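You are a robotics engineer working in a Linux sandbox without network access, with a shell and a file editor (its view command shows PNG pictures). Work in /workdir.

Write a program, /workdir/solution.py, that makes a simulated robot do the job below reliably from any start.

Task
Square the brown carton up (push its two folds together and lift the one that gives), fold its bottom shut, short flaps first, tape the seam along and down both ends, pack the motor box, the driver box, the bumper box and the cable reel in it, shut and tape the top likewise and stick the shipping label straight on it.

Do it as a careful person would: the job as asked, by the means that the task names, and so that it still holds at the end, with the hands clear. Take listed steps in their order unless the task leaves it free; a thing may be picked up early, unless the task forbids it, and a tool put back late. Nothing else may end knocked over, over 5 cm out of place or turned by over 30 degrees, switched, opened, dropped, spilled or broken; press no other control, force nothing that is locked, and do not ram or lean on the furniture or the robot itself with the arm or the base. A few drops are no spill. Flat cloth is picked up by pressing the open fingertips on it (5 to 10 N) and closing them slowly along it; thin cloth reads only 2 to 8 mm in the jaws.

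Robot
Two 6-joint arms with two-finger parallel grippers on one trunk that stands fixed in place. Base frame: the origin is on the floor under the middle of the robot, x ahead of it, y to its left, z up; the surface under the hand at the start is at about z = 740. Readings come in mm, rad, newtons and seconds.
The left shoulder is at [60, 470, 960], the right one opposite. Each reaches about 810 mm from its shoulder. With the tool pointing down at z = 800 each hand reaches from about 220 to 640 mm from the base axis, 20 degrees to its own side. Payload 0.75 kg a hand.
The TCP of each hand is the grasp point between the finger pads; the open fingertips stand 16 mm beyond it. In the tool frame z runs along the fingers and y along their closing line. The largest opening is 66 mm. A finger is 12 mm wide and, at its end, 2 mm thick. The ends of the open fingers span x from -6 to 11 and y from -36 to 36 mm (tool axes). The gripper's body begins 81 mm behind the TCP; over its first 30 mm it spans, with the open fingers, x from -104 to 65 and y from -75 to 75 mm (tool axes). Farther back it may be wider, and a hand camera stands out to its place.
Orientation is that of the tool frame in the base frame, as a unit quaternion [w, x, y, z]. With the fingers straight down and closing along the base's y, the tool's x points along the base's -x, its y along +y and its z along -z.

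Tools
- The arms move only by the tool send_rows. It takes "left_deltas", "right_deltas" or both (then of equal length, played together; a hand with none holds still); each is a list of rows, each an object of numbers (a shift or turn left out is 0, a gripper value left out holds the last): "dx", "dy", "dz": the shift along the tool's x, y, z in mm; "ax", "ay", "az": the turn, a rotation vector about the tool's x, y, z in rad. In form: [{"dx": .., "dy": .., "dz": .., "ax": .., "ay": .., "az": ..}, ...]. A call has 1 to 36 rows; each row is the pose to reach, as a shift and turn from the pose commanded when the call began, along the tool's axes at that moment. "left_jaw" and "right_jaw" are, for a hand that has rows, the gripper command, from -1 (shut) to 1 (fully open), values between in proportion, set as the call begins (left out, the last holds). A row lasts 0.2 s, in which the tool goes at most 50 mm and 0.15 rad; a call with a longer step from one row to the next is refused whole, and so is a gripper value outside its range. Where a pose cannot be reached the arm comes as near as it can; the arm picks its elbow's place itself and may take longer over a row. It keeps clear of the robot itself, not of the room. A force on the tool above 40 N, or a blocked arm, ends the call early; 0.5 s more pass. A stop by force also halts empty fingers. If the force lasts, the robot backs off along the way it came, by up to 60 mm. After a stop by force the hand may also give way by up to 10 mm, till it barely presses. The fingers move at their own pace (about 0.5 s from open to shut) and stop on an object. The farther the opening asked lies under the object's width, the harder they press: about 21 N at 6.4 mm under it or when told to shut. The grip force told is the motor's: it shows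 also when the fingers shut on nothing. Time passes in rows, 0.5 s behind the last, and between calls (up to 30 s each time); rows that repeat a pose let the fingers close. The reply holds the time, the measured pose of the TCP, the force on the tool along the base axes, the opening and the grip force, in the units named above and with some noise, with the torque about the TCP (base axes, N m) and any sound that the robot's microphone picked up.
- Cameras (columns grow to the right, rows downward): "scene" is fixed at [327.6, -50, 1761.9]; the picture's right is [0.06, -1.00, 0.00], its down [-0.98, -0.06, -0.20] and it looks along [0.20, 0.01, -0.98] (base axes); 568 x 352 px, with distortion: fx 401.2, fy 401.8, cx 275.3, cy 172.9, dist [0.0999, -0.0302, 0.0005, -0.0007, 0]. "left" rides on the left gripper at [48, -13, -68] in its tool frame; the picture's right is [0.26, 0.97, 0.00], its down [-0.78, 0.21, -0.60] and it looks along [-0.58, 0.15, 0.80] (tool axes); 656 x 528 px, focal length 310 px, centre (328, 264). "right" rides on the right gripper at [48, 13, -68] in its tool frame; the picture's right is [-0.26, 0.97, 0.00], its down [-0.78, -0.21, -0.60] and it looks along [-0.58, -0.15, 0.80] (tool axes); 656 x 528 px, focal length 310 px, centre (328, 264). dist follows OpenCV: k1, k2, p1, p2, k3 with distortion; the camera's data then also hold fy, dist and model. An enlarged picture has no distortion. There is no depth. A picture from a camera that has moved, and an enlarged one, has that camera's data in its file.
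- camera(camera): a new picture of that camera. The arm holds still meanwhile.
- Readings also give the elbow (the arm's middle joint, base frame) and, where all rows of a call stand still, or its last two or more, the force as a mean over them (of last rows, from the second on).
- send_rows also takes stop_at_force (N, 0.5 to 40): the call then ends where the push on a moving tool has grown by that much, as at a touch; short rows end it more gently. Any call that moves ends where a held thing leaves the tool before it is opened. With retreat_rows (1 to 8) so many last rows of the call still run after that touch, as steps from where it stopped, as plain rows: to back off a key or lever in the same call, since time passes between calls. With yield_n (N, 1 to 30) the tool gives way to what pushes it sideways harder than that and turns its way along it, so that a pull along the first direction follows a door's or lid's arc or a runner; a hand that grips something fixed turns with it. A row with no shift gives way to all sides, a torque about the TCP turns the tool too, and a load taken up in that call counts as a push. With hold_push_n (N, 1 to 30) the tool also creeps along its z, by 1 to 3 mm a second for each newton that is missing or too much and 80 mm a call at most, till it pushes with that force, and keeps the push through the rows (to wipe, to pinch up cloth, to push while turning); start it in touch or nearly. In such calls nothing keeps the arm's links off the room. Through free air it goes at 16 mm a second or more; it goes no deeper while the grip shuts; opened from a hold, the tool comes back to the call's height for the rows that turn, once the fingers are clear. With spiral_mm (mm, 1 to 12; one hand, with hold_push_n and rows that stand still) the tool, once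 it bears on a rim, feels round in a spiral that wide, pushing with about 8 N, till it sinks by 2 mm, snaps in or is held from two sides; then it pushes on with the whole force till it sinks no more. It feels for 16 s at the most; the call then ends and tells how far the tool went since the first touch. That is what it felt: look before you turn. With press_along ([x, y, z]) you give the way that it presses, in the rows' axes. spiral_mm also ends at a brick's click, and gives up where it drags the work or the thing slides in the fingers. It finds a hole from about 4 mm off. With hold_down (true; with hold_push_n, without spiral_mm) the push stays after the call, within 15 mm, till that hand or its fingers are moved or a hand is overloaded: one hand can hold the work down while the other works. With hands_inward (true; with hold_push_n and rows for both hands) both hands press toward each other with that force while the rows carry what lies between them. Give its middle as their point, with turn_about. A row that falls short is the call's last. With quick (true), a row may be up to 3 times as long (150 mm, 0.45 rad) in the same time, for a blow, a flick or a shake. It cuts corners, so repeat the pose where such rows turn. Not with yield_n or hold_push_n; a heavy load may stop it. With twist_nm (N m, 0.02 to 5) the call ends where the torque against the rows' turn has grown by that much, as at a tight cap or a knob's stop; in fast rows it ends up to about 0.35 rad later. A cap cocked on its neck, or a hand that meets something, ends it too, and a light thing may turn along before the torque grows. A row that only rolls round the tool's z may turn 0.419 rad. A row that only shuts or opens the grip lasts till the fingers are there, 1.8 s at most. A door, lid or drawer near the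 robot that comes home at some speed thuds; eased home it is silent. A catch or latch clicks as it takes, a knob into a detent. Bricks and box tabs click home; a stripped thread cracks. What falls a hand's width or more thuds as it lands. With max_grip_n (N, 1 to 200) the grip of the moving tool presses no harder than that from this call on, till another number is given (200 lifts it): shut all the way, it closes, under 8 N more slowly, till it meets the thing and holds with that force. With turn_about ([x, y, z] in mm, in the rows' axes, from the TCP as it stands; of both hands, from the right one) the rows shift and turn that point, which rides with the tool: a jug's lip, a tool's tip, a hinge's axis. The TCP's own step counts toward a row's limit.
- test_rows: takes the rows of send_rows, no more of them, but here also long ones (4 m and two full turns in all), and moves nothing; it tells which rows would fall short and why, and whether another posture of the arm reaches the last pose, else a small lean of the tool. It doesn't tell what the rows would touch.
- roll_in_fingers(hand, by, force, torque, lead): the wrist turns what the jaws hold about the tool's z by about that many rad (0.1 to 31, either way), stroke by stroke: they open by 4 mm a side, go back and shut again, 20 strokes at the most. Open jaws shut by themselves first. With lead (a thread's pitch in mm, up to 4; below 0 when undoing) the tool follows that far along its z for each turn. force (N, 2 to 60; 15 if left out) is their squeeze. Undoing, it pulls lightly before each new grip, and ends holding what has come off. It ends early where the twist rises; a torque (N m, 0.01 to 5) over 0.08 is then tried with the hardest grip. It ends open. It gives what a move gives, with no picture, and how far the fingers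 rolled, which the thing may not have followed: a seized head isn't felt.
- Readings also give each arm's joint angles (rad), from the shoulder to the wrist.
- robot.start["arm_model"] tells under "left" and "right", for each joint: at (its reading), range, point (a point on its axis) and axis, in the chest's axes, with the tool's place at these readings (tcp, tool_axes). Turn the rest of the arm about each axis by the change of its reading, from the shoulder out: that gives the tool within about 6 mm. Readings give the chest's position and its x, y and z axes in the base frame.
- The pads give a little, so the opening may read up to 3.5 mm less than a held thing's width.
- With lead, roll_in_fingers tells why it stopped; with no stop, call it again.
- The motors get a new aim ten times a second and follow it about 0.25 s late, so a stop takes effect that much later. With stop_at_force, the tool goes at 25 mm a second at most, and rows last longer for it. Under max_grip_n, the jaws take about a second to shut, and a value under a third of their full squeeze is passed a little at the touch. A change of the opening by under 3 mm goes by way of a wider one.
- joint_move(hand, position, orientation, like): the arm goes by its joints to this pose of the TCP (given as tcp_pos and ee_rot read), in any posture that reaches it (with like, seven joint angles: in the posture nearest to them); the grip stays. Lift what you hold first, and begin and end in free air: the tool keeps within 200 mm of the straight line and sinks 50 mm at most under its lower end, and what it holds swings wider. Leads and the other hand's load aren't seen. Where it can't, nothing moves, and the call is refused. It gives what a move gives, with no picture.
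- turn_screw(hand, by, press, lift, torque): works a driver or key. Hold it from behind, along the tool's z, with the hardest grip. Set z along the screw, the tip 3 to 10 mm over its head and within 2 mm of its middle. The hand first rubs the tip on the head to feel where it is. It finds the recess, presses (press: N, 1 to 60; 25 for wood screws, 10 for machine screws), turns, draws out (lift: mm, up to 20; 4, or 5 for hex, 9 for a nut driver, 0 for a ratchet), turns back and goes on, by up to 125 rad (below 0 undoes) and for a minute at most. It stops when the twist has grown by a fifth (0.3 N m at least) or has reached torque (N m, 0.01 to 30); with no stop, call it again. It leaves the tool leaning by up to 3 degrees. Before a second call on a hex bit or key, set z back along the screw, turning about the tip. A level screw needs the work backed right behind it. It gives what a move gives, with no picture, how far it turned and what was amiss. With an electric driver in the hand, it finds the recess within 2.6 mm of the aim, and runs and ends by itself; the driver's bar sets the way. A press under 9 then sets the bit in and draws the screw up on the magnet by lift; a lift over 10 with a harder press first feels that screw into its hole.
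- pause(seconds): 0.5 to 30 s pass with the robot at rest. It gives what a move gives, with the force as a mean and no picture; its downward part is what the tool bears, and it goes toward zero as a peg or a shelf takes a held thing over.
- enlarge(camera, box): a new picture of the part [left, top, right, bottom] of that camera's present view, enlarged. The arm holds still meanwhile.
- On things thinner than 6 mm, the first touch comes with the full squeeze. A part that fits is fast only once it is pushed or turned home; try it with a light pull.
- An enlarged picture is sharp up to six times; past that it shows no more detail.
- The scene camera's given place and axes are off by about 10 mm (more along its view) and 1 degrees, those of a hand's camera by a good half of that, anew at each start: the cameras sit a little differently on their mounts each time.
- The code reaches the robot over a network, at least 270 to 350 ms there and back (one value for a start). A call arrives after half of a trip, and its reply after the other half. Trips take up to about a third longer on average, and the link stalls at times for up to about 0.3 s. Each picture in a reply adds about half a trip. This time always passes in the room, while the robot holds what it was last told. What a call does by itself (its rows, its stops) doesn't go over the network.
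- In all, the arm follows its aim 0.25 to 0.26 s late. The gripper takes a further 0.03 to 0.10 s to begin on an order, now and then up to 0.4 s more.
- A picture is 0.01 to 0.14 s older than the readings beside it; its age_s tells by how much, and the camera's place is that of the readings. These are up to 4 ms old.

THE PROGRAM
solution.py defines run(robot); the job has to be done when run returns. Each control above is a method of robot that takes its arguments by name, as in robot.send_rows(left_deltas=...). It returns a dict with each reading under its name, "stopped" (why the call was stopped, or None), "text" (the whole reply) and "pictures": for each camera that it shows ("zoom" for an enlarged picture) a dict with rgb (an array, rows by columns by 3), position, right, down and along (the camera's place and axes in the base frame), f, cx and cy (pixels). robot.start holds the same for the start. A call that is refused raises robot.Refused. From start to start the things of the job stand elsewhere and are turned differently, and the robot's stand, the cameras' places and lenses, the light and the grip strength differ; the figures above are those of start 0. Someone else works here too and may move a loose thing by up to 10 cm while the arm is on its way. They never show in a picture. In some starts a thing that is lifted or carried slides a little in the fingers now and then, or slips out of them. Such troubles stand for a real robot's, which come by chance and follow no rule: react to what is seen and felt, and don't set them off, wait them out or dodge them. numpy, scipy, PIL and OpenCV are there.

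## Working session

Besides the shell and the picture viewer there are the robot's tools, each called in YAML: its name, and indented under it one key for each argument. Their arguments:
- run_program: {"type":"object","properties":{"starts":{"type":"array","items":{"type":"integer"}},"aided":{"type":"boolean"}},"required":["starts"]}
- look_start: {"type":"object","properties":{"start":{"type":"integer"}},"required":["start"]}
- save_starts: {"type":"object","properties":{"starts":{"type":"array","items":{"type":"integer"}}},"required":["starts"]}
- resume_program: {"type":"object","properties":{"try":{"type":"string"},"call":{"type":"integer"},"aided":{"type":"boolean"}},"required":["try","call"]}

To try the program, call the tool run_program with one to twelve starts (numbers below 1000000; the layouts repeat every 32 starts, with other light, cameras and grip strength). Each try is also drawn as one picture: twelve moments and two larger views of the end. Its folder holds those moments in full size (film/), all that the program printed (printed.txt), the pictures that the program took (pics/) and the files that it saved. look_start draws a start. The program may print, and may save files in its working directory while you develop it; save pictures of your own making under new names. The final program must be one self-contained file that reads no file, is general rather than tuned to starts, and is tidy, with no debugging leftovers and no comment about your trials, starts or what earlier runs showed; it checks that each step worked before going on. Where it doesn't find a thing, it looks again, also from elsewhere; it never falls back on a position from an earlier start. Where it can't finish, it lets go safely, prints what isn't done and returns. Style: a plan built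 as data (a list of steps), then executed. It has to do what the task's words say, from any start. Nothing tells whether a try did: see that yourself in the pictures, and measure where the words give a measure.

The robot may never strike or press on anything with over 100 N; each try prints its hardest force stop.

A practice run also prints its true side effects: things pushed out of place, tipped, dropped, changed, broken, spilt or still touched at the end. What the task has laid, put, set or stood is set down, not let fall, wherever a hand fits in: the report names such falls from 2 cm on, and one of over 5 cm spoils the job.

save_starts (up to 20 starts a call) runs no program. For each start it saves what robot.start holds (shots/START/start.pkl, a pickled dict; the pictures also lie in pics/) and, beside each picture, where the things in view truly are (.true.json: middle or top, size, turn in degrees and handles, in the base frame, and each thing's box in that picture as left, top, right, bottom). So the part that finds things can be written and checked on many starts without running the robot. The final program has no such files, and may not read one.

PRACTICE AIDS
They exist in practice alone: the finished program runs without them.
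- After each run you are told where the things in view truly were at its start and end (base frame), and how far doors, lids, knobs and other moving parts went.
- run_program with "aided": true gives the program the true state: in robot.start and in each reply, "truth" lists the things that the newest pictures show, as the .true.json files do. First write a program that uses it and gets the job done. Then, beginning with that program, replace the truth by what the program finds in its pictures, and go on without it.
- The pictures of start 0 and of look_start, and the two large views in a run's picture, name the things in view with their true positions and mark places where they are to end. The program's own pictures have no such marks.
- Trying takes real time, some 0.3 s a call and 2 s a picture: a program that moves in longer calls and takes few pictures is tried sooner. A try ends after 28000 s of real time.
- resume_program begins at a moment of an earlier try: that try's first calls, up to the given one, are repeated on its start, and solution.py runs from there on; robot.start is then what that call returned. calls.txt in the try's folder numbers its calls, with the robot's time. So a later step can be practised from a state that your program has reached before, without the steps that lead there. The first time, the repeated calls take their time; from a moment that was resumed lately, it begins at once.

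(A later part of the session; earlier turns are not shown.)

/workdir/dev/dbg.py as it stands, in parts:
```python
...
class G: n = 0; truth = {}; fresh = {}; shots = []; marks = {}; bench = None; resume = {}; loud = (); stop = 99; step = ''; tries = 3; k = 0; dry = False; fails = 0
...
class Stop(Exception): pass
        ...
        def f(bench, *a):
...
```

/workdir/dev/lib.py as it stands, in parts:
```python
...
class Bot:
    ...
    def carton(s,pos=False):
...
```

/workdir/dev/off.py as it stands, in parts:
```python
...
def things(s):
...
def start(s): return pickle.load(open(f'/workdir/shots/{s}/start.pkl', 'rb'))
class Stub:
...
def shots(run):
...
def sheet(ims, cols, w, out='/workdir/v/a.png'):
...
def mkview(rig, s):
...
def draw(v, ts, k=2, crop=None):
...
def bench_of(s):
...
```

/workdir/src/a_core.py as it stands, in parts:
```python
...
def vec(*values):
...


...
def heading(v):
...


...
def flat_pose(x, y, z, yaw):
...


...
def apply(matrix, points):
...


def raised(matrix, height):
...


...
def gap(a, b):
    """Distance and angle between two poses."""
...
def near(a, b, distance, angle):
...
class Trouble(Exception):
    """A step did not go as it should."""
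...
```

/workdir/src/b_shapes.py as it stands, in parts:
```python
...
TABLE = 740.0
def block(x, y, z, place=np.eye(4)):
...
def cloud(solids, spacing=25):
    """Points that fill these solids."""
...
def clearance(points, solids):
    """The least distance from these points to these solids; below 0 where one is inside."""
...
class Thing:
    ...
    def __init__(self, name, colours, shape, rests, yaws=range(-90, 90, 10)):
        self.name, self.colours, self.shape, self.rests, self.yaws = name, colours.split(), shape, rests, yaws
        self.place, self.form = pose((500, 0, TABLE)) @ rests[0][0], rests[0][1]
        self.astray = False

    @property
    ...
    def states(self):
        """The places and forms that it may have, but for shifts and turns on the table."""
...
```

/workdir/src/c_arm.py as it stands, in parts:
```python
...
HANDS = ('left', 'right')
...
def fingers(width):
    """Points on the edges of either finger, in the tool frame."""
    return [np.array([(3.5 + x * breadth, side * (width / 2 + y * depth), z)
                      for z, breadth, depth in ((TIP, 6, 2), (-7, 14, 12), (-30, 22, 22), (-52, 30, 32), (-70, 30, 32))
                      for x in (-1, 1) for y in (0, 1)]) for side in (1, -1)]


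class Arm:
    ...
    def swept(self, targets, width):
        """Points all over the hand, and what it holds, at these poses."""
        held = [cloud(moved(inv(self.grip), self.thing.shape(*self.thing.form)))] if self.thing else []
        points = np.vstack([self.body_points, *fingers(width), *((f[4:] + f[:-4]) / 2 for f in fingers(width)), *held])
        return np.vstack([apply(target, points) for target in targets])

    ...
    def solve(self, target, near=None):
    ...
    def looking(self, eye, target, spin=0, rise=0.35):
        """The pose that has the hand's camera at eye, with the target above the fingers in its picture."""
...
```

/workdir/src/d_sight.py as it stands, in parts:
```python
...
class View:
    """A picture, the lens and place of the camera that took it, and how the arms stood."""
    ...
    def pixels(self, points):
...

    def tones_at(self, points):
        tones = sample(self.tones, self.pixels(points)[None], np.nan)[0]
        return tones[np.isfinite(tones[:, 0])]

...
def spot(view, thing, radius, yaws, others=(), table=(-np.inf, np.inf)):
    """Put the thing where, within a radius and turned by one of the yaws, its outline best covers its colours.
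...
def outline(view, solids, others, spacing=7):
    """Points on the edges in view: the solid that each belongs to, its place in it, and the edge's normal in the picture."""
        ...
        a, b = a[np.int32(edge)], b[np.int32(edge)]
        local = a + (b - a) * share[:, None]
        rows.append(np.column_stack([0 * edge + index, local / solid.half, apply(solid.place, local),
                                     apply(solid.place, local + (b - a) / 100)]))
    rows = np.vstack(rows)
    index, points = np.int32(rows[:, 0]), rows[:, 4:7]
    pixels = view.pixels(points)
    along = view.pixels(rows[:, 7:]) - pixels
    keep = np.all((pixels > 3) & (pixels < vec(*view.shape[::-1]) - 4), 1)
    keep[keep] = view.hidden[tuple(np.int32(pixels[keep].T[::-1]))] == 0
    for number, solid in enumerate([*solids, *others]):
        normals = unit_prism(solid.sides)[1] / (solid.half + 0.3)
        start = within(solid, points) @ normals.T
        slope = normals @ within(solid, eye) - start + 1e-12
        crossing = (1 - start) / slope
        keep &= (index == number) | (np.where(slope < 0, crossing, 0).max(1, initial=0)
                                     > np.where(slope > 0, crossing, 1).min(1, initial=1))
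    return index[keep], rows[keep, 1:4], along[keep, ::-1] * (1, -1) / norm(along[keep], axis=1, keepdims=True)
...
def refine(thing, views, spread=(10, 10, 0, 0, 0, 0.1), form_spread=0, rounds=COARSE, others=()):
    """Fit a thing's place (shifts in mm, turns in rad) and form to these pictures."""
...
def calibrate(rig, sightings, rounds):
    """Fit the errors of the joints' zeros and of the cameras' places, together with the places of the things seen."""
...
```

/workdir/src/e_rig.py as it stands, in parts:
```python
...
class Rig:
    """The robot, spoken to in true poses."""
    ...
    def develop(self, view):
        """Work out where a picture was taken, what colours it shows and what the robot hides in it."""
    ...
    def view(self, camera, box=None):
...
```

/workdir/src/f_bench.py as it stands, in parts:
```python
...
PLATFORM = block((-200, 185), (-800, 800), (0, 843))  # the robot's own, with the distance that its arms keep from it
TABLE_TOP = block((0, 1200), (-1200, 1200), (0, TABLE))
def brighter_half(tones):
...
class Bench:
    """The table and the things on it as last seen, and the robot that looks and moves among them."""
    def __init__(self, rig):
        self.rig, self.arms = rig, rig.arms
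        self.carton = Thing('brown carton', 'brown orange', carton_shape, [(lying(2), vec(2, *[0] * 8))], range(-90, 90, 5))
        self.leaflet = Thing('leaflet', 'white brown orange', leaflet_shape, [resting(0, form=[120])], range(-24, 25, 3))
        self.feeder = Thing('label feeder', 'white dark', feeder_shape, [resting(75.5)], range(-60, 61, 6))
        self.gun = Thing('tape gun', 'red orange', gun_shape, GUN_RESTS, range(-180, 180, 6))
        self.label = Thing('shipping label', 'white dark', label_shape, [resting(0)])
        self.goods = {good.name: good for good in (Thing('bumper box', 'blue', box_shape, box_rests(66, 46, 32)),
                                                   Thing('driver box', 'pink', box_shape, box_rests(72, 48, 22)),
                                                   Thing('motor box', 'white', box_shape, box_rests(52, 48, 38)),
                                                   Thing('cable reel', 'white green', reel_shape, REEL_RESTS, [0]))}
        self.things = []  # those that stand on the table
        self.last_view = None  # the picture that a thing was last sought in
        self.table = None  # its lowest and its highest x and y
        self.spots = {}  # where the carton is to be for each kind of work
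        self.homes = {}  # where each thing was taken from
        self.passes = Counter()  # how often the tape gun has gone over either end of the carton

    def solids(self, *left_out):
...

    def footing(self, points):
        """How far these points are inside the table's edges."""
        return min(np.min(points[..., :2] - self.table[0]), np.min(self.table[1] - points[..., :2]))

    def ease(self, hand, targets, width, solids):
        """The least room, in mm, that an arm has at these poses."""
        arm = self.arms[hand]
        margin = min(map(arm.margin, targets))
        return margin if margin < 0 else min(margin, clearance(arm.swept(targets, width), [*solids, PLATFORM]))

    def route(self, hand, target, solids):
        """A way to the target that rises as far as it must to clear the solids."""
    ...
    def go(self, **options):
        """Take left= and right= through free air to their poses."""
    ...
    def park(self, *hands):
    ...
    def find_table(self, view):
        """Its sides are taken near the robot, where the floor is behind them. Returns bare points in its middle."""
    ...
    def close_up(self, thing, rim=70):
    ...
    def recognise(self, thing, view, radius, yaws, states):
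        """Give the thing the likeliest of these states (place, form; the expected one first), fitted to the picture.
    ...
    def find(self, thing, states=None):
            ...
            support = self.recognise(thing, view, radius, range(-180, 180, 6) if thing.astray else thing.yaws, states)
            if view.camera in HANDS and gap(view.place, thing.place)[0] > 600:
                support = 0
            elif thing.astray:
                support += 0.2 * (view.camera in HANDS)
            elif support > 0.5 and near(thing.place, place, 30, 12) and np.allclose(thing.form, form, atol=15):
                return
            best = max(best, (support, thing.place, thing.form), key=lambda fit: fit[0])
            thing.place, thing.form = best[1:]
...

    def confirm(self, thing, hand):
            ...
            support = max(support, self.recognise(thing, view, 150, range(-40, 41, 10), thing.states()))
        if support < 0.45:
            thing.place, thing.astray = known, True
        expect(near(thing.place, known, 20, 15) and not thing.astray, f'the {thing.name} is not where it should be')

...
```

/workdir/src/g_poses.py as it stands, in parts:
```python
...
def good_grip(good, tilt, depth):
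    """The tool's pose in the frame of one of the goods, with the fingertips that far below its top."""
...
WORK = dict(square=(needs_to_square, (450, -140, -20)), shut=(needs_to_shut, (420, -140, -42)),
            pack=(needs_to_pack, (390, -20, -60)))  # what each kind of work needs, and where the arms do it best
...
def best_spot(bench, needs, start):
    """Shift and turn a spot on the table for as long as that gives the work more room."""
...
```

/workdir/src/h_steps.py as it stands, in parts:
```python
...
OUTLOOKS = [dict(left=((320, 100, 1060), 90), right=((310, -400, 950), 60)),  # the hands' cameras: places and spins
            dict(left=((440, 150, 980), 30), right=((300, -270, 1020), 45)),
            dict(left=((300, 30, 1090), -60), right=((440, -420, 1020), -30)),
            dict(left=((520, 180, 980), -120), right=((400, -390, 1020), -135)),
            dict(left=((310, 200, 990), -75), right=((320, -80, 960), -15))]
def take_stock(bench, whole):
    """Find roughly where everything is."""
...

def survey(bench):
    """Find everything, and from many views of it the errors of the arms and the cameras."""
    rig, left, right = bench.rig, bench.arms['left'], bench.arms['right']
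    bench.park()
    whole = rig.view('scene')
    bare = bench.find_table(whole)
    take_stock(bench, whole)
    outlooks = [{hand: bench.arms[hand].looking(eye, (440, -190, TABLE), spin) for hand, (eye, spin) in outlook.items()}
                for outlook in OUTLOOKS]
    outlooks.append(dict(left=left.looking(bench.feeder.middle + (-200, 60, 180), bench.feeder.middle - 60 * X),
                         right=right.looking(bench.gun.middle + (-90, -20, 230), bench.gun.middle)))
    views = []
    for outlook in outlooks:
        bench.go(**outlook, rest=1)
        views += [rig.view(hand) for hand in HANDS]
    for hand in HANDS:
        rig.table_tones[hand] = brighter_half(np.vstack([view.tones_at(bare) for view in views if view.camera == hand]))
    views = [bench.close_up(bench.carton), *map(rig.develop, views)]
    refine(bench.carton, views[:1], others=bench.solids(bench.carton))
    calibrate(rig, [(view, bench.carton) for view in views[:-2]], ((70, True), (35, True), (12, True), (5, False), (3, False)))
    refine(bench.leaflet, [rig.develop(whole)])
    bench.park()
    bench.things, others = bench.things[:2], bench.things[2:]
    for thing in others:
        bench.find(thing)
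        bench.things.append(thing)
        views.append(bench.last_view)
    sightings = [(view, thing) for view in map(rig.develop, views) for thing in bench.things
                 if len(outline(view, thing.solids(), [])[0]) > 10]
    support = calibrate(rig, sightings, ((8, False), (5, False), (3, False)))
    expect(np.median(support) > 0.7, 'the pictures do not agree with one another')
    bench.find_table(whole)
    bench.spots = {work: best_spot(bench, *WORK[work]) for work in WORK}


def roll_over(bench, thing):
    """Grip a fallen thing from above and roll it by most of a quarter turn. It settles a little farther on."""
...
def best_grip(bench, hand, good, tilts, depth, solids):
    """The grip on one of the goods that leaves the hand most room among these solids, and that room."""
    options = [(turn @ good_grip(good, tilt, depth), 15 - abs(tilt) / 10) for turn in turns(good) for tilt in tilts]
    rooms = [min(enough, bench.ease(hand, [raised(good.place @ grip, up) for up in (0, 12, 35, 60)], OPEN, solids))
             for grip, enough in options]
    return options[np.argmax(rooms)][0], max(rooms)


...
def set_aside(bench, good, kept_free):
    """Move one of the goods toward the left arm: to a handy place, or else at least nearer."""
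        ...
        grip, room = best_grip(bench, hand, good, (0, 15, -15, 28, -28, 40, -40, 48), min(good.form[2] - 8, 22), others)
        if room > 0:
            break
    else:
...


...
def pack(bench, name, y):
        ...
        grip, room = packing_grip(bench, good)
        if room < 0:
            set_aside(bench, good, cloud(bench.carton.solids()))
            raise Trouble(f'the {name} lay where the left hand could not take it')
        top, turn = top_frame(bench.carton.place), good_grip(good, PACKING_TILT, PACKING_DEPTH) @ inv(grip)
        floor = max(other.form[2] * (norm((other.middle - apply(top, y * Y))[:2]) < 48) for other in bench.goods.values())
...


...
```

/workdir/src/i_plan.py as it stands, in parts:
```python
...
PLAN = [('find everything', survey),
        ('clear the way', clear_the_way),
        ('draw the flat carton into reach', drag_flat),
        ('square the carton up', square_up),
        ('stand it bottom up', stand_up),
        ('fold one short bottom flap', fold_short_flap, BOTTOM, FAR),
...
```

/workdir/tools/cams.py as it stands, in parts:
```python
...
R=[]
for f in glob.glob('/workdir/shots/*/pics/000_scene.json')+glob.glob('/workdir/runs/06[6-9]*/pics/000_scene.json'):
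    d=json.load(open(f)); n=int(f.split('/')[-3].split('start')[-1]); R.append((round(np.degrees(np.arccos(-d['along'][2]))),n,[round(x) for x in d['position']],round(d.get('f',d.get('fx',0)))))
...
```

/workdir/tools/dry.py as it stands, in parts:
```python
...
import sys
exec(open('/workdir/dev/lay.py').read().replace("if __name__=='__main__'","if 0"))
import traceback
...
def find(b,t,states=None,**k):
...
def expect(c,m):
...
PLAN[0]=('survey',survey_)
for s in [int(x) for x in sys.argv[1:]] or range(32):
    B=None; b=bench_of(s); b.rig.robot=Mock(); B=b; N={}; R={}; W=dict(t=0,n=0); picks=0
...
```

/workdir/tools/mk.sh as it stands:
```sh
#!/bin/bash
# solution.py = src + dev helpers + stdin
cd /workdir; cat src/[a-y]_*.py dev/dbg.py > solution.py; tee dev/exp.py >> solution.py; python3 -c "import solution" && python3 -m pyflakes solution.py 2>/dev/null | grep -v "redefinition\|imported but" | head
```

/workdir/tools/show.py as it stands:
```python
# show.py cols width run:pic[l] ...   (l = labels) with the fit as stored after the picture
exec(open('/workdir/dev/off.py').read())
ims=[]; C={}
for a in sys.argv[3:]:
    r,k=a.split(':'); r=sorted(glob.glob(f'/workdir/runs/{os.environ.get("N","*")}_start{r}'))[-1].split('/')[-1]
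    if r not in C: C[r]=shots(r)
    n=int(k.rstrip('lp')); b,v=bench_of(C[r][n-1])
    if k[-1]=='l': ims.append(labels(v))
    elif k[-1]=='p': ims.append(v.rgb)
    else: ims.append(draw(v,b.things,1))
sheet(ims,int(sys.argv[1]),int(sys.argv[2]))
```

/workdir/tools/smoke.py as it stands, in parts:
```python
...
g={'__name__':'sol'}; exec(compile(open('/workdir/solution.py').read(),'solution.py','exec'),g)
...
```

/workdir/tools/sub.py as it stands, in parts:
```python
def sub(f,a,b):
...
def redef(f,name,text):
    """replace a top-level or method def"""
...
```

```bash
cd /workdir && python3 - <<'E'
exec(open('tools/sub.py').read())
sub('f',"if support < 0.45:\n            thing.place, thing.astray","if support < 0.3:\n            thing.place, thing.astray")
E
cat src/g_poses.py; cat dev/lay.py | head -30
```

```text
# ---------------------------------------------------------------- where the hands go on the carton

def flat_frame(carton):
    """On the table under the long wall that the carton lies on; its folds are at y = 110 and y = -260."""
    return carton.place @ inv(lying(carton.form[0]))


def top_frame(place):
    """Between the upper hinges of the long walls of a carton in this place; x runs away from the left arm."""
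    return flat_pose(*place[:2, 3], place[2, 3] + 48, wrap(heading(place[:, 0]) + 60, 180) - 60)


def standing(spot, end):
    """The place of a carton that stands on a spot with its top (1) or its bottom (-1) up."""
    return spot @ pose((0, 0, 50 if end > 0 else 124), np.diag([1, end, end]))


def pressing(arm, point):
    """Shut fingers on a point, leaning as far as the arm's reach asks. Only the very ends of the fingers have grip."""
    way = (point - arm.shoulder)[:2]
    return tip(point, attitude(heading(way), np.interp(norm(way), (480, 680), (0, 41)), heading(way)))


def dragging(arms, flat, height):
    return dict(left=pressing(arms['left'], apply(flat, (-60, 70, 11 + height))),
                right=pressing(arms['right'], apply(flat, (0, -190, 12 + height))))


def pinning(x, z):
    """Shut fingers over the lower long flap, which stands out from under the upper layer by 4 mm."""
    return tip((x, 55, z), attitude(0, 45, -90), (4, -1, TIP))


def lifting(y, z):
    """The lower one of the open fingers, as a ramp for the free fold."""
    return tip((-25, y, z), attitude(90, 25), (0, -OPEN / 2, TIP))


def swinging(walls):
    """The lifting finger with the walls at this angle: under the fold at first, later behind the wall."""
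    if walls < 65:
        return lifting(-107 - 150 * cos(walls), max(3, 150 * sin(walls) - 6))
    below = np.interp(walls, (85, 115), (14, 29))
    radius = 150 - (below - 4 - 4 * cos(walls)) / sin(walls)
    return lifting(-110 - radius * cos(walls) - 4 * sin(walls), 8 + 150 * sin(walls) - below)


def pinching(place):
    """On the bottom flap that is uppermost in the lying carton. At first it is bent up a little, for the wrist's sake."""
    bend = np.interp(-place[2, 2], (0, 0.2), (10, 0))
    return place @ pose((0, 77, -102), rot(X, bend)) @ tip(8 * Z, frame((sin(22), 0, cos(22)), y=-Y))


def tipping(start, spot):
    """The carton's places from where it lies or stands, rolling up over its edge, to standing bottom up on a spot."""
    first, yaw = np.degrees(np.arcsin(np.clip(-start[2, 2], -1, 1))), heading(start[:, 0])
    for t in np.linspace(0, 1, 26):
        angle, up = np.interp(t, (0, 0.6), (first, 90)), np.interp(t, (0.2, 0.35, 0.92, 1), (0, 20, 20, 0))
        x, y = between(start, spot, np.interp(t, (0.3 * sin(first), 0.6), (0, 1)))[:2, 3]
        turn = wrap(heading(spot[:, 0]) - yaw) * np.interp(t, (0.3, 0.92), (0, 1))
        yield pose((x, y, TABLE + 79 * cos(angle) + 124 * sin(angle) + up), rot(Z, yaw + turn) @ rot(X, 90 + angle))


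def pivoting(axle, out, roll):
    """A corner of either hand's shut fingers on the end walls, where the axle's x passes through them."""
    return dict(left=axle @ tip(-(114 + out) * X, rot(X, 33) @ attitude(0, 52) @ rot(Z, -16), (-2, 0, TIP)),
                right=axle @ tip((114 + out) * X, rot(X, 40) @ attitude(180, 54) @ rot(Z, -roll), (9, 0, TIP)))


def roofing(end, angle, up=0):
    """The inner one of the open fingers slanting over the edge of a short flap, so that it folds it by pressing down."""
    slant = np.interp(angle, (45, 90), (30, 0))
    face = max(angle, 24 + slant)
    inward, height = 76 * sin(angle) - 22 * sin(face) - 3 * cos(face), 76 * cos(angle) - 22 * cos(face) + 3 * sin(face)
    rotation = rot(X, 16) @ rot(Y, -end * slant) @ attitude(spin=90)
    return tip((end * (112 - inward), 18, height - 4 + up), rotation, (0, end * OPEN / 2, TIP))


def creasing(end, width, z):
    """The fingers astride an end wall and its folded flap."""
    return tip((end * (114 - width / 2), 18, z - 4), rot(X, 16) @ attitude(spin=90))


def folding(top, angle, out=0, up=0):
    """Either hand's shut fingers behind its long flap."""
    y, z = 77 + out - 60 * sin(angle) + 7 * cos(angle), up + 60 * cos(angle) + 4 * sin(angle)
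    return dict(left=top @ tip((-40, y, z), attitude(-10, 38)), right=top @ tip((-40, -y, z), attitude(125, 50, 125)))


SEAM_HOLD = tip((-75, 0, 4), attitude(0, 38))
FLAP_HOLD = tip((-30, 56, 2), attitude(-60, 47, -60))


def gun_grip(droop):
    """The tool's pose in the gun's frame. Once it is lifted, the gun droops in the fingers."""
    return pose((-76 + droop / 16, -26, -2 - max(droop, 0) / 9), attitude(0, 25 + droop, 180))


def taping(x, z, pitch, y=0):
    """The gun's place with its roller at this point; with a pitch of 0 it points straight down."""
    return pose((x, y, z), rot(Y, pitch) @ np.column_stack([-Z, X, -Y])) @ pose(-ROLLER)


LABEL_GRIP = tip((-42, 0, 0), frame(lean(0, 59), y=Z), (3.5, 0, TIP))


def label_spot(carton):
    return top_frame(carton.place) @ pose((0, -28, 2.5))


def laying(spot, angle):
    """The hand with the label, which slopes down from it at about this angle."""
    return spot @ pose((99 - 97 * cos(angle), 0, 97 * sin(angle))) @ LABEL_GRIP


def dabbing(spot, stations):
    """Both open fingertips come down across the label at each of these stations along it."""
    return [spot @ tip((x, 0, z), attitude(180, 35), (-2.5, 0, TIP)) for x in stations for z in (12, 3, -6, -6, 12)]


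def good_grip(good, tilt, depth):
    """The tool's pose in the frame of one of the goods, with the fingertips that far below its top."""
    return tip(good.form[2] / 2 * Z, attitude(0, tilt), (3.5, 0, TIP - depth / cos(tilt)))


def slot(y, z, up=0):
    """A place in the carton between its short flaps, or on the way down to it; x runs toward the nearer long wall."""
    inward, slant = np.interp(up, (90, 140), (0, 20)), np.interp(z + up, (60, 200), (2, 14))
    return pose((0, y - inward * np.sign(y), z + up - 94), rot(Y, -slant) @ rot(Z, 90 * np.sign(y)))


# ---------------------------------------------------------------- where the carton goes on the table

# (hand, pose, width) to reach; points to be free; points to be on the table; further distances to be kept
Needs = namedtuple('Needs', 'poses points feet distances', defaults=[()])
FLAT_POINTS = cloud([block((-124, 124), (-260, 110), (0, 12))])


def listed(*pairs):
    return [(hand, target, 0) for pair in pairs for hand, target in pair.items()]


def needs_to_drag(bench, halfway):
    ends = flat_frame(bench.carton), bench.spots['square']
    ways = [between(halfway, end, t) for end in ends for t in (0.4, 0.8)] + [halfway]
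    return Needs(listed(*(dragging(bench.arms, way, 0) for way in (*ends, halfway))),
                 np.vstack([apply(way, FLAT_POINTS) for way in ways]), apply(halfway, [(-60, 70, 0), (0, -190, 0)]))


def needs_to_square(bench, spot):
    poses = [('left', spot @ pinning(x, z), 0) for x, z in ((-114, 4), (-138, 0))]
    poses += [('right', spot @ target, OPEN) for target in (lifting(-275, 0), swinging(137))]
    poses += [('right', backed(pinching(spot @ lying(90)), back), 33) for back in (0, 50)] + listed(dragging(bench.arms, spot, 0))
    leaning = block((-120, 120), (0, 150), (-4, 0), pose((0, 110, 4), rot(X, 43)))
    return Needs(poses, apply(spot, np.vstack([FLAT_POINTS, cloud([leaning])])),
                 apply(spot, [(-138, 55, 0), (-25, -275, 0), (-60, -110, 0)]))


def needs_to_turn(spot, *axles):
    poses = listed(*(pivoting(spot @ pose((0, y, z)), 15, roll) for y, z, roll in ((0, 84, 55), *axles)))
    solids = [block((-120, 120), (-140, 90), (0, 170), spot)]
    return Needs(poses, cloud(solids), corners(block((-90, 90), (-50, 50), (0, 0), spot)))


def needs_to_shut(bench, spot):
    needs = needs_to_turn(spot, (-24, 87, 72))
    for top in (top_frame(standing(spot, end)) for end in (-1, 1)):
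        guns = [top @ taping(*place) for place in ((136, -50, 14), (124, 24, 5), (-134, -48, -62), (-175, -40, -25))]
        needs.poses.extend([('left', top @ hold, 44) for hold in (SEAM_HOLD, FLAP_HOLD)]
                           + [('right', top @ roofing(end, 0, 20), OPEN) for end in (-1, 1)]
                           + [('right', top @ creasing(end, 60, -33), 60) for end in (-1, 1)]
                           + [('right', gun @ gun_grip(27), 22) for gun in guns]
                           + listed(folding(top, 0, 20), folding(top, 90)))
    needs.poses.append(('right', backed(pinching(standing(spot, -1)), 40), 33))
    at_feeder = bench.arms['left'].swept([bench.feeder.place @ pose(-32 * X) @ LABEL_GRIP], 23)
    return needs._replace(points=np.vstack([needs.points, *(cloud(moved(gun, gun_shape())) for gun in guns)]),
                          distances=[clearance(at_feeder, [block((-114, 114), (-79, 79), (0, 100), spot)])])


def needs_to_pack(bench, spot):
    needs, top = needs_to_turn(spot, (-67, 150, 15), (24, 86, 15)), top_frame(standing(spot, 1))
    needs.poses.extend(('left', top @ slot(y, 30, up) @ pose(20 * Z, attitude(0, 25)), 56)
                       for y in (-35, 40) for up in (30, 175))
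    return needs


WORK = dict(square=(needs_to_square, (450, -140, -20)), shut=(needs_to_shut, (420, -140, -42)),
            pack=(needs_to_pack, (390, -20, -60)))  # what each kind of work needs, and where the arms do it best


def hand_points(bench, needs):
    return np.vstack([bench.arms[hand].swept([target], width) for hand, target, width in needs.poses])


def margins(bench, needs):
    """The room, in mm, that is left for each of these needs among the things that stay where they are."""
    hands = hand_points(bench, needs)
    points = np.vstack([needs.points, hands])
    return vec(*(clearance(points, thing.solids()) - 8 for thing in (bench.feeder, bench.leaflet, bench.gun)),
               clearance(hands, [PLATFORM]), bench.footing(needs.feet) - 5, *needs.distances,
               *(bench.arms[hand].margin(target) + 8 for hand, target, _ in needs.poses))


def best_spot(bench, needs, start):
    """Shift and turn a spot on the table for as long as that gives the work more room."""
    @lru_cache(None)
    def strain(x, y, turn):
        room = margins(bench, needs(bench, flat_pose(start[0] + x, start[1] + y, TABLE, start[2] + turn / 3)))
        return np.exp(-room / 8).sum() + norm((x, y, turn)) / 300

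    shift = np.zeros(3)
    for step in (24, 12, 6):
        last = None
        while not np.array_equal(shift, last):
            last = shift
            shift = min(last + step * np.array(list(itertools.product((0, -1, 1), repeat=3))), key=lambda s: strain(*s))
    return flat_pose(start[0] + shift[0], start[1] + shift[1], TABLE, start[2] + shift[2] / 3)

exec(open('/workdir/dev/off.py').read())
L=pickle.load(open('/workdir/dev/layouts.pkl','rb'))
SZ={'motor box':(52,48,38),'driver box':(72,48,22),'bumper box':(66,46,32),'cable reel':(54,54,34)}
def px(p): p=np.asarray(p); return np.int32(np.column_stack([(520-p[:,1])*.3,(900-p[:,0])*.3])*8)
def canvas(): return np.full((255,400,3),255,np.uint8)
def poly(im,solids,col,fill=True):
    for s in solids:
        h=cv2.convexHull(px(corners(s) if isinstance(s,Solid) else s))
        cv2.fillConvexPoly(im,h,col,cv2.LINE_AA,3) if fill else cv2.polylines(im,[h],True,col,1,cv2.LINE_AA,3)
def base(s,goods=True,flat=True):
    l=L[s]; im=canvas(); t=l['table']
    poly(im,[block((t[0],1000),t[1:],(0,1))],(235,225,190)); poly(im,[block((0,175),(-800,800),(0,1))],(120,120,120)); poly(im,[drum(60,470,20,(0,1)),drum(60,-470,20,(0,1))],(0,0,0))
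    poly(im,moved(flat_pose(*l['leaflet'][:2],740,l['leaflet'][2]),leaflet_shape(270)),(180,180,220))
    poly(im,moved(flat_pose(*l['gun'][:2],769,l['gun'][2]),gun_shape()),(220,0,0))
    if flat: poly(im,[block((-124,124),(-260,110),(0,1),flat_pose(*l['flat'][:2],740,l['flat'][2]))],(190,140,90))
    P=flat_pose(*l['label'][:2],815,l['label'][2]); poly(im,moved(P,feeder_shape()),(40,40,40)); poly(im,moved(P,label_shape()),(200,200,200))
    if goods:
        for n,g in l['goods'].items(): poly(im,moved(flat_pose(*g[:2],750,g[2]),box_shape(*SZ[n])),(0,100,255))
    cv2.putText(im,str(s),(4,20),0,.7,(0,0,0),2); return im
if __name__=='__main__': sheet([base(s) for s in range(32)],5,400)
GUNFIX={8:(547,-396,3),28:(535,-530,5)}
def bench_of(s):
    l=L[s]; b=Bench(Rig(Stub(start(s)))); t=l['table']; b.table=vec(t[0],t[2]-1200),vec(1000,t[2])
    b.leaflet.place=flat_pose(*l['leaflet'][:2],740,l['leaflet'][2]); b.leaflet.form[0]=270
    b.gun.place=flat_pose(*l['gun'][:2],769,l['gun'][2]); b.feeder.place=flat_pose(*l['label'][:2],815.5,l['label'][2])
    b.carton.place=flat_pose(*l['flat'][:2],740,l['flat'][2])@lying(2)
    for n,g in l['goods'].items(): b.goods[n].place=flat_pose(*g[:2],b.goods[n].middle[2],g[2])
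    b.things=[b.carton,b.leaflet,b.feeder,b.gun,*b.goods.values()]; return b
for s,g in GUNFIX.items(): L[s]['gun']=g
```

```bash
cd /workdir && N=080 python3 tools/show.py 3 450 31:26 31:27 31:28p; cat > /tmp/t.py <<'E'
exec(open('/workdir/dev/off.py').read())
S=shots('080_start31'); b,v=bench_of(S[26]); a=b.arms['left']; T=a.goal.copy(); print(T[:3,:3].round(2))
for z in range(826,764,-6):
    T[2,3]=z; P=apply(T,cloud(a.body,5)); F=apply(T,np.vstack([np.linspace(f[4:],f[:-4],12).reshape(-1,3) for f in fingers(66.)]))
    print(z,[round(clearance(p,[s]),1) for p in (P,F,a.swept([T],66.)) for s in b.feeder.solids()], round(clearance(cloud(a.solids(a.solve(T))[-2:],20),[PLATFORM,*b.solids()])))
E
python3 /tmp/t.py
```

```text
[[-0.3  0.9 -0. ]
 [ 0.9  0.3  0. ]
 [-0.  -0.  -1. ]]
826 [np.float64(80.4), np.float64(82.0), np.float64(1.1), np.float64(31.0), np.float64(5.9), np.float64(31.4)] 83
820 [np.float64(74.4), np.float64(76.0), np.float64(0.9), np.float64(28.2), np.float64(-0.1), np.float64(28.2)] 83
814 [np.float64(68.4), np.float64(70.0), np.float64(0.7), np.float64(25.4), np.float64(5.4), np.float64(26.0)] 83
808 [np.float64(62.4), np.float64(64.0), np.float64(0.4), np.float64(22.6), np.float64(0.4), np.float64(22.7)] 83
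802 [np.float64(56.4), np.float64(58.0), np.float64(0.1), np.float64(19.8), np.float64(4.9), np.float64(20.0)] 83
796 [np.float64(50.4), np.float64(52.0), np.float64(-0.1), np.float64(17.0), np.float64(0.9), np.float64(17.6)] 83
790 [np.float64(44.4), np.float64(46.0), np.float64(0.2), np.float64(14.2), np.float64(4.4), np.float64(14.2)] 83
784 [np.float64(38.4), np.float64(40.0), np.float64(0.4), np.float64(11.2), np.float64(1.4), np.float64(12.8)] 83
778 [np.float64(32.4), np.float64(34.0), np.float64(0.4), np.float64(8.3), np.float64(3.4), np.float64(8.4)] 83
772 [np.float64(26.4), np.float64(28.0), np.float64(0.4), np.float64(5.5), np.float64(2.4), np.float64(6.7)] 83
766 [np.float64(20.4), np.float64(22.0), np.float64(0.4), np.float64(2.7), np.float64(2.4), np.float64(4.1)] 83
```

View /workdir/v/a.png

```text
The path /workdir/v/a.png does not exist. Please provide a valid path.
```

```bash
cd /workdir && python3 - <<'E'
exec(open('tools/sub.py').read())
sub('h','''    options = [(turn @ good_grip(good, tilt, depth), 15''','''    solids = [*solids, block((-61, 0), (-42, 42), (-75, 0), bench.feeder.place)]  # no finger may come down on the label
    options = [(turn @ good_grip(good, tilt, depth), 15''')
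sub('h',"        if room > 0:\n            break","        if room > 3:\n            break")
sub('h','''        if room < 0:
            set_aside(bench, good, cloud(bench.carton.solids()))
            raise Trouble(f'the {name} lay where the left hand could not take it')
''','''        if room < 3 and set_aside(bench, good, cloud(bench.carton.solids())) or room < 0:
            raise Trouble(f'the {name} lay where the left hand could not take it')
''')
sub('c',"for x in (-1, 1) for y in (0, 1)]) for side in (1, -1)]","for x in (-1, 0, 1) for y in (0, 1)]) for side in (1, -1)]")
sub('c',"(f[4:] + f[:-4]) / 2","(f[6:] + f[:-6]) / 2")
sub('c','"""Points on the edges of either finger','"""Points all over either finger')
redef('h','survey','''
def survey(bench):
    """Find everything, and from many views of it the errors of the arms and the cameras."""
    def look(**aims):
        bench.go(**{hand: bench.arms[hand].looking(*aim) for hand, aim in aims.items()}, rest=1)
        return [rig.view(hand) for hand in HANDS]

    rig, feeder, gun, views = bench.rig, bench.feeder, bench.gun, []
    bench.park()
    whole = rig.view('scene')
    bare = bench.find_table(whole)
    take_stock(bench, whole)
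    for outlook in OUTLOOKS:
        views += look(**{hand: (eye, (440, -190, TABLE), spin) for hand, (eye, spin) in outlook.items()})
    for hand in HANDS:
        rig.table_tones[hand] = brighter_half(np.vstack([view.tones_at(bare) for view in views if view.camera == hand]))
    bench.park()
    views = [bench.close_up(bench.carton), *map(rig.develop, views)]
    refine(bench.carton, views[:1], others=bench.solids(bench.carton))
    calibrate(rig, [(view, bench.carton) for view in views], ((70, True), (35, True), (12, True), (5, False), (3, False)))
    refine(bench.leaflet, [rig.develop(whole)])
    bench.things, others = bench.things[:2], bench.things[2:]
    for thing in others:
        bench.find(thing)
        bench.things.append(thing)
        views.append(bench.last_view)
    views += look(left=(feeder.middle + (-200, 60, 180), feeder.middle - 60 * X), right=(gun.middle + (-90, -20, 230), gun.middle))
    bench.recognise(gun, views[-1], 40, gun.yaws, gun.states())
    sightings = [(view, thing) for view in map(rig.develop, views) for thing in bench.things
                 if len(outline(view, thing.solids(), [])[0]) > 10]
    support = calibrate(rig, sightings, ((8, False), (5, False), (3, False)))
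    expect(np.median(support) > 0.7, 'the pictures do not agree with one another')
    bench.park()
    bench.find_table(whole)
    bench.spots = {work: best_spot(bench, *WORK[work]) for work in WORK}
''')
E
(python3 tools/dry.py $(seq 0 2 31) > /tmp/a.txt & python3 tools/dry.py $(seq 1 2 31) > /tmp/b.txt; wait); sort -n /tmp/a.txt /tmp/b.txt | sed 's/\[\[.*\]\]//' | paste -sd' ' | fold -w 4000; cat tools/replay.py | head -30
```

```text
0 t=901 n=266   1 t=854 n=254   2 t=897 n=266  limit r1@carry:321 0.0014 3 t=871 n=259  l.fing-feeder0@set_down:138 0.29 4 t=859 n=255   5 t=896 n=267   6 t=982 n=291   7 t=862 n=258   8 t=830 n=246   9 t=888 n=265   10 t=873 n=259   11 t=919 n=269   12 t=879 n=265   13 t=857 n=257   14 t=939 n=283   15 t=858 n=256   16 t=842 n=248   17 t=852 n=254   18 t=836 n=249   19 t=830 n=245   20 t=881 n=264   21 t=936 n=279   22 t=859 n=256   23 t=902 n=271   24 t=884 n=265   25 t=895 n=264   26 t=873 n=263   27 t=858 n=256   28 t=874 n=265   29 t=838 n=249   30 t=911 n=274   31 t=877 n=264  
# replay.py runs... : carton recognitions of a run, with the walls carried along
exec(open('/workdir/dev/off.py').read())
import warnings; warnings.simplefilter('ignore')
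for run in sys.argv[1:]:
    S=shots(run); M={k:pickle.loads(v)['n'] for k,v in pickle.load(open(f'/workdir/runs/{run}/marks.pkl','rb')).items()}; out=run[-2:]; walls=88; cnt=Counter()
    for k,sh in enumerate(S):
        step=max(i for i in M if M[i]<sh['n']); by=sh['by'].split(':')[0]; cnt[step]+=1
        if sh['camera']!='scene' or step<5 or by not in('find_square','find_folded','glimpse') or cnt[step]>4: continue
        b,v=bench_of(sh); c=b.carton; c.form[0]=walls; end=-1 if step<12 else 1
        def find(t,states):
            global out; r=[]
            for st in states: s=b.recognise(t,v,130 if by!='glimpse' else 20,t.yaws if by!='glimpse' else [0],[st]); r.append((s,t.place,t.form))
            s=b.recognise(t,v,130,t.yaws,states) if by!='glimpse' else s
            out+=f' | {step}.{k+1}{by[5]} '+'/'.join(f'{100*x[0]:.0f}' for x in r)
        b.find=find
        if by=='glimpse': find(c,[(c.place,c.form)])
        elif by=='find_square': find_square(b,*((180,90,0) if c.place[2,2]<0 else (0,90,180)))
        elif step in(5,6,16,17):
            w=flaps(end,False)[int((1 if step in(5,16) else -1)*c.place[:3,0]@top_frame(c.place)[:3,0]<0)]; find_folded(b,w,(88,50,0)); out+=f'>{c.form[w]:.0f}'
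        else: find_folded(b,flaps(end,True),sorted((0,25,51,90),key=lambda a:abs(a-c.form[flaps(end,True)[0]]))); out+='>'+','.join(f'{x:.0f}' for x in c.form[flaps(end,True)])
        K,f=full_carton(v,b); walls=c.form[0]
        if K is not None: out+=f' e{c.middle[0]-K[0,3]:.0f},{c.middle[1]-K[1,3]:.0f}'
    print(out,f'w{walls:.0f}',flush=True)
```

```bash
cd /workdir && python3 - <<'E'
exec(open('tools/sub.py').read())
sub('h','''    solids = [*solids, block((-61, 0), (-42, 42), (-75, 0), bench.feeder.place)]  # no finger may come down on the label
''','')
sub('f','''        margin = min(map(arm.margin, targets))
        return margin if margin < 0 else min(margin, clearance(arm.swept(targets, width), [*solids, PLATFORM]))''',
'''        margin = min(map(arm.margin, targets))
        under_label = block((-61, 0), (-42, 42), (-75, 0), self.feeder.place)
        return margin if margin < 0 else min(margin, clearance(arm.swept(targets, width), [*solids, under_label, PLATFORM]))''')
E
tools/mk.sh <<E
G.tries=6
E
(python3 tools/smoke.py 080_start80 | head -3 | cut -c1-200; grep SEEN /tmp/smoke/log.txt) & python3 tools/dry.py 3 31 26; wait
cat > /tmp/t.py <<'E'
exec(open('/workdir/dev/lay.py').read().replace("if __name__=='__main__'","if 0"))
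n=0
for d in sorted(glob.glob('/workdir/shots/*'),key=lambda d:int(d.split('/')[-1])):
    s=int(d.split('/')[-1]); b=bench_of(s%32); v=View('scene',start(s)['pictures']['scene'],None,None); n+=1; o=''
    for t in b.things:
        if t is b.leaflet: continue
        p=v.pixels(cloud(t.solids(),12)); f=np.mean(np.all((p>0)&(p<v.shape[::-1]),1))
        if f<.97: o+=f' {t.name} {f:.2f}'
    if o: print(s,o)
print(n)
E
python3 /tmp/t.py
```

```text
== 0 find everything call 0 t=7
stopped at 1 call 32
                                                                                                                                                                                                        
   SEEN scene 0.94 motor box [454,275,759] ERR [-1.1,-7.8,0.0] yaw 1 tilt 0
   SEEN scene 0.97 label feeder [642,109,816] ERR [3.5,-7.6,0.5] yaw 0 tilt 0
   SEEN scene 0.61 tape gun [526,-522,769] ERR [67.8,-11.1,0.0] yaw -42 tilt 0
   SEEN scene 0.95 bumper box [431,84,756] ERR [6.4,-4.6,0.0] yaw -1 tilt 0
   SEEN scene 1.00 driver box [350,212,751] ERR [7.1,-4.4,0.0] yaw 0 tilt 0
   SEEN scene 0.94 motor box [462,278,759] ERR [7.3,-5.2,0.0] yaw 1 tilt 0
   SEEN scene 0.82 cable reel [524,173,757] ERR [6.4,-5.5,0.0] yaw -36 tilt 0
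   SEEN right 0.64 tape gun [530,-523,769] ERR [72.3,-11.3,0.0] yaw -39 tilt 0
3 t=871 n=259 [[444, -110, -43], [402, 10, -62]] l.fing-feeder0@set_down:137 0.29
31 t=877 n=264 [[444, -128, -42], [378, -8, -66]] 
26 t=873 n=263 [[444, -122, -42], [408, 22, -59]] 
7  tape gun 0.89
8  tape gun 0.83
27  tape gun 0.93
28  tape gun 0.69
100  tape gun 0.86
102  tape gun 0.91
105  tape gun 0.96
108  tape gun 0.81
110  tape gun 0.88
111  tape gun 0.87
112  tape gun 0.96
115  tape gun 0.80
123  tape gun 0.95
124  tape gun 0.95
125  tape gun 0.37
127  tape gun 0.81
130  tape gun 0.49
131  tape gun 0.97
134  tape gun 0.89
144  tape gun 0.89
151  tape gun 0.91
157  tape gun 0.56
158  tape gun 0.85
164  tape gun 0.90
166  tape gun 0.95
168  tape gun 0.83
172  tape gun 0.59
173  tape gun 0.90
112
```

```bash
cd /workdir && python3 - <<'E'
exec(open('tools/sub.py').read())
sub('f',"GUN_RESTS, range(-180, 180, 6))","GUN_RESTS, range(-60, 61, 6))")
sub('h',"    bench.recognise(gun, views[-1], 40, gun.yaws, gun.states())\n","    spot(views[-1], gun, 60, range(-180, 180, 6))  # its handle may be out of the scene camera's sight\n    refine(gun, views[-1:])\n")
E
cat > /tmp/t.py <<'E'
exec(open('/workdir/dev/lay.py').read().replace("if __name__=='__main__'","if 0"))
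ims=[]
for s in (28,125,130,157,172,108,115,127):
    T=bench_of(s%32); b=Bench(Rig(Stub(start(s)))); st=start(s); v=mkview(b.rig,dict(camera='scene',picture=st['pictures']['scene'],reading=st))
    b.find_table(v); b.rig.close_up=lambda *a:v; take_stock(b,v); g=b.gun
    print(s,g.middle-T.gun.middle,round(gap(g.place,T.gun.place)[1]),round(spot(v,g,0,[0]),2),round(b.recognise(g,v,130,g.yaws,g.states()),2),g.middle-T.gun.middle); ims.append(draw(v,[g],1))
sheet(ims,4,380)
E
python3 /tmp/t.py; tools/mk.sh <<E
G.tries=6
E
sed -i 's/^g\[.run.\](Robot())/&\nif "G" in g: print(g["versus"](g["G"].bench.gun,g["G"].truth))/' tools/smoke.py; python3 tools/smoke.py 080_start80 | tail -1
```

```text
28 [ 3.6 16.5  0. ] 55 0.45 0.87 [ 0.3 23.1  0. ]
125 [ -9.1 -11.9   0. ] 34 0.16 0.2 [-18.4  -4.5   0. ]
130 [25.  66.6  0. ] 14 0.73 0.93 [17.7 67.3  0. ]
157 [-1.3 18.1  0. ] 10 0.39 0.87 [-2.5 23.4  0. ]
172 [25.4 22.   0. ] 10 0.5 0.87 [21.3 27.2  0. ]
108 [ 2.2 10.1  0. ] 10 0.49 0.92 [ 1.  16.4  0. ]
115 [  4.5 -23.    0. ] 7 0.39 0.83 [  0.9 -12.2   0. ]
127 [ -8.6 -11.1   0. ] 6 0.44 0.95 [-11.5  -5.2   0. ]
tape gun [530,-523,769] ERR [1.8,-2.4,0.0] yaw -0 tilt 0
```

View /workdir/v/a.png

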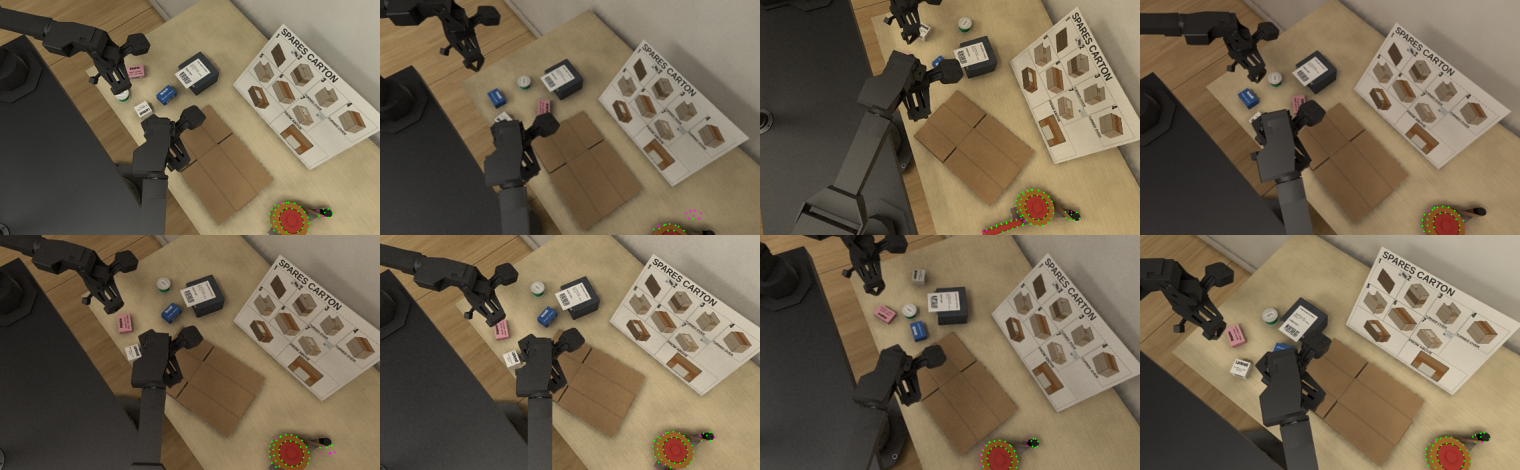

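```bash
cd /workdir && python3 - <<'E'
exec(open('tools/sub.py').read())
sub('f','''            if view.camera in HANDS and gap(view.place, thing.place)[0] > 600:
                support = 0
            elif thing.astray:
                support += 0.2 * (view.camera in HANDS)
            elif support > 0.5 and near(thing.place, place, 30, 12) and np.allclose(thing.form, form, atol=15):
                return
''','''            if support > 0.5 and near(thing.place, place, 30, 12) and np.allclose(thing.form, form, atol=15) and not thing.astray:
                return
            if view.camera in HANDS:
                support = (support + 0.2 * thing.astray) * (gap(view.place, thing.place)[0] < 600)
            else:
                support *= view.shows(view.pixels(cloud(thing.solids()))).mean()
''')
sub('d','''    def tones_at(self, points):''','''    def shows(self, pixels):
        return np.all((pixels > 3) & (pixels < vec(*self.shape[::-1]) - 4), 1)

    def tones_at(self, points):''')
sub('d',"    keep = np.all((pixels > 3) & (pixels < vec(*view.shape[::-1]) - 4), 1)\n","    keep = view.shows(pixels)\n")
sub('b',"        self.astray = False\n","        self.astray = False  # it was dropped or missed, and may lie any way\n")
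E
cat > /tmp/t.py <<'E'
exec(open('/workdir/dev/off.py').read())
S=shots('080_start80'); b,v=bench_of(S[46]); g=b.gun
g.place=flat_pose(528,-524,769,-2); print(b.recognise(g,v,130,g.yaws,g.states()),g.middle,heading(g.place[:,0]), v.shows(v.pixels(cloud(g.solids()))).mean())
g.place=flat_pose(400,-900,769,-2); print(b.recognise(g,v,130,g.yaws,g.states()),g.middle,heading(g.place[:,0]))
E
python3 /tmp/t.py; sed -n 134,140p src/h_steps.py; cat > /tmp/t2.py <<'E'
import sys; sys.argv=['x','3']
s=open('/workdir/tools/dry.py').read().replace("for s in [int(x)","""_sd=set_down
def set_down(b,h,p):
    print(b.arms[h].thing.name,b.arms[h].goal[:3,3],p[:3,3],b.feeder.middle,[x[:3,3].round() for x in b.route(h,raised(p@b.arms[h].grip,50),[PLATFORM,TABLE_TOP,*b.solids()])]); _sd(b,h,p); print(N)
del PLAN[2:]
for s in [int(x)""")
exec(s)
E
python3 /tmp/t2.py
```

```text
0.9646017699115044 [ 528.8 -525.   769. ] -2.0712339869367278 0.677570093457944
-0.35 [ 400. -900.  769.] -2.0
    rig.move(**{hand: way[-2::-1]}, speed=110)


def set_down(bench, hand, place):
    bench.go(**{hand: raised(place @ bench.arms[hand].grip, 50)}, rest=1)
    bench.check_hold(hand)
    put(bench, hand, [raised(place, 50), place])
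motor box [323.   74.1 802. ] [300. 400. 759.] [550.  150.  815.5] [array([323.,  74., 805.]), array([329.,  86., 807.]), array([335.,  98., 809.]), array([340., 110., 810.]), array([344., 122., 812.]), array([348., 134., 813.]), array([352., 147., 814.]), array([355., 159., 816.]), array([358., 171., 817.]), array([360., 184., 818.]), array([361., 196., 819.]), array([362., 209., 820.]), array([363., 221., 821.]), array([363., 233., 822.]), array([362., 245., 822.]), array([361., 257., 823.]), array([360., 269., 824.]), array([358., 281., 824.]), array([355., 293., 824.]), array([352., 304., 825.]), array([349., 315., 825.]), array([345., 326., 825.]), array([341., 337., 825.]), array([337., 347., 825.]), array([332., 357., 825.]), array([326., 367., 824.]), array([320., 377., 824.]), array([314., 386., 823.]), array([308., 395., 823.]), array([301., 403., 822.]), array([301., 403., 822.])]
{}
bumper box [461.4  84.8 794.5] [400. 400. 756.] [550.  150.  815.5] [array([461.,  85., 882.]), array([465.,  98., 882.]), array([468., 110., 881.]), array([470., 123., 881.]), array([472., 135., 881.]), array([474., 148., 881.]), array([475., 161., 880.]), array([476., 173., 880.]), array([477., 185., 880.]), array([477., 197., 880.]), array([476., 209., 880.]), array([476., 221., 880.]), array([474., 233., 880.]), array([473., 244., 880.]), array([471., 256., 880.]), array([469., 267., 880.]), array([466., 278., 880.]), array([463., 288., 880.]), array([460., 299., 880.]), array([457., 309., 880.]), array([453., 319., 880.]), array([449., 328., 880.]), array([444., 337., 880.]), array([440., 346., 880.]), array([435., 355., 881.]), array([430., 364., 881.]), array([424., 372., 881.]), array([419., 379., 881.]), array([413., 387., 881.]), array([407., 394., 882.]), array([401., 401.,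 882.]), array([401., 401., 815.])]
{('l.fing-feeder0', 'set_down:138'): np.float64(0.292950995842788)}
3 t=65 n=21 [[444, -110, -43], [402, 10, -62]] l.fing-feeder0@set_down:138 0.29
```

```bash
cd /workdir && python3 - <<'E'
exec(open('tools/sub.py').read())
sub('f','''        under_label = block((-61, 0), (-42, 42), (-75, 0), self.feeder.place)
''','')
sub('f',"[*solids, under_label, PLATFORM]","[*solids, self.under_label(), PLATFORM]")
sub('f','''    def footing(self, points):''','''    def under_label(self):
        return block((-61, 0), (-42, 42), (-75, 0), self.feeder.place)

    def footing(self, points):''')
sub('h',"    return options[np.argmax(rooms)][0], max(rooms)\n","    return options[np.argmax(rooms)][0], min(max(rooms), 3 + clearance(cloud(good.solids(), 8), [bench.under_label()]))\n")
E
cat > /tmp/t.py <<'E'
exec(open('/workdir/dev/lay.py').read().replace("if __name__=='__main__'","if 0"))
for s in range(32):
    b=bench_of(s)
    for g in b.goods.values():
        c=clearance(cloud(g.solids(),8),[b.under_label()])
        if c<8: print(s,g.name,round(c))
E
python3 /tmp/t.py; python3 tools/dry.py 3
```

```text
3 bumper box -4
8 bumper box 3
29 driver box 3
31 bumper box 2
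3 t=891 n=265 [[444, -110, -43], [402, 10, -62]] 
```

```bash
cd /workdir && python3 tools/dry.py 31 & cd /workdir; A=""; for s in 24 25 26 27 29 30 77 102 113 128; do n=$(grep "PIC.*look_over" runs/080_start$s/log.txt | tail -1 | awk '{print $2}'); A="$A $s:${n}p"; done; for s in 25 77; do for n in $(grep "PIC.*\(left\|right\) \(taped\|<listcomp\)" runs/080_start$s/log.txt | tail -2 | awk '{print $2}'); do A="$A $s:${n}p"; done; done; N=080 python3 tools/show.py 5 300 $A; wait; grep -h "SEEN.*shipping" runs/080*/log.txt | cut -c1-90
```

```text
31 t=877 n=264 [[444, -128, -42], [378, -8, -66]] 
   SEEN scene 1.00 shipping label [417,-144,840] ERR [-6.9,0.2,0.5] yaw 1 tilt 0
   SEEN scene 1.00 shipping label [427,-142,840] ERR [4.4,1.6,0.5] yaw 1 tilt 0
   SEEN scene 1.00 shipping label [433,-130,840] ERR [2.4,-1.8,0.5] yaw -0 tilt 0
   SEEN scene 1.00 shipping label [442,-138,840] ERR [-0.8,-1.2,0.5] yaw -1 tilt 0
   SEEN scene 1.00 shipping label [432,-140,840] ERR [4.9,1.9,0.5] yaw 0 tilt 0
   SEEN scene 1.00 shipping label [422,-142,840] ERR [0.7,2.4,0.5] yaw 1 tilt 0
   SEEN scene 1.00 shipping label [429,-136,840] ERR [0.6,6.6,0.5] yaw 1 tilt 0
   SEEN scene 1.00 shipping label [433,-144,840] ERR [1.2,0.1,0.5] yaw -0 tilt 0
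   SEEN scene 1.00 shipping label [426,-141,840] ERR [1.6,-3.4,0.5] yaw -0 tilt 0
   SEEN scene 1.00 shipping label [430,-129,840] ERR [-0.7,0.6,0.5] yaw -0 tilt 0
```

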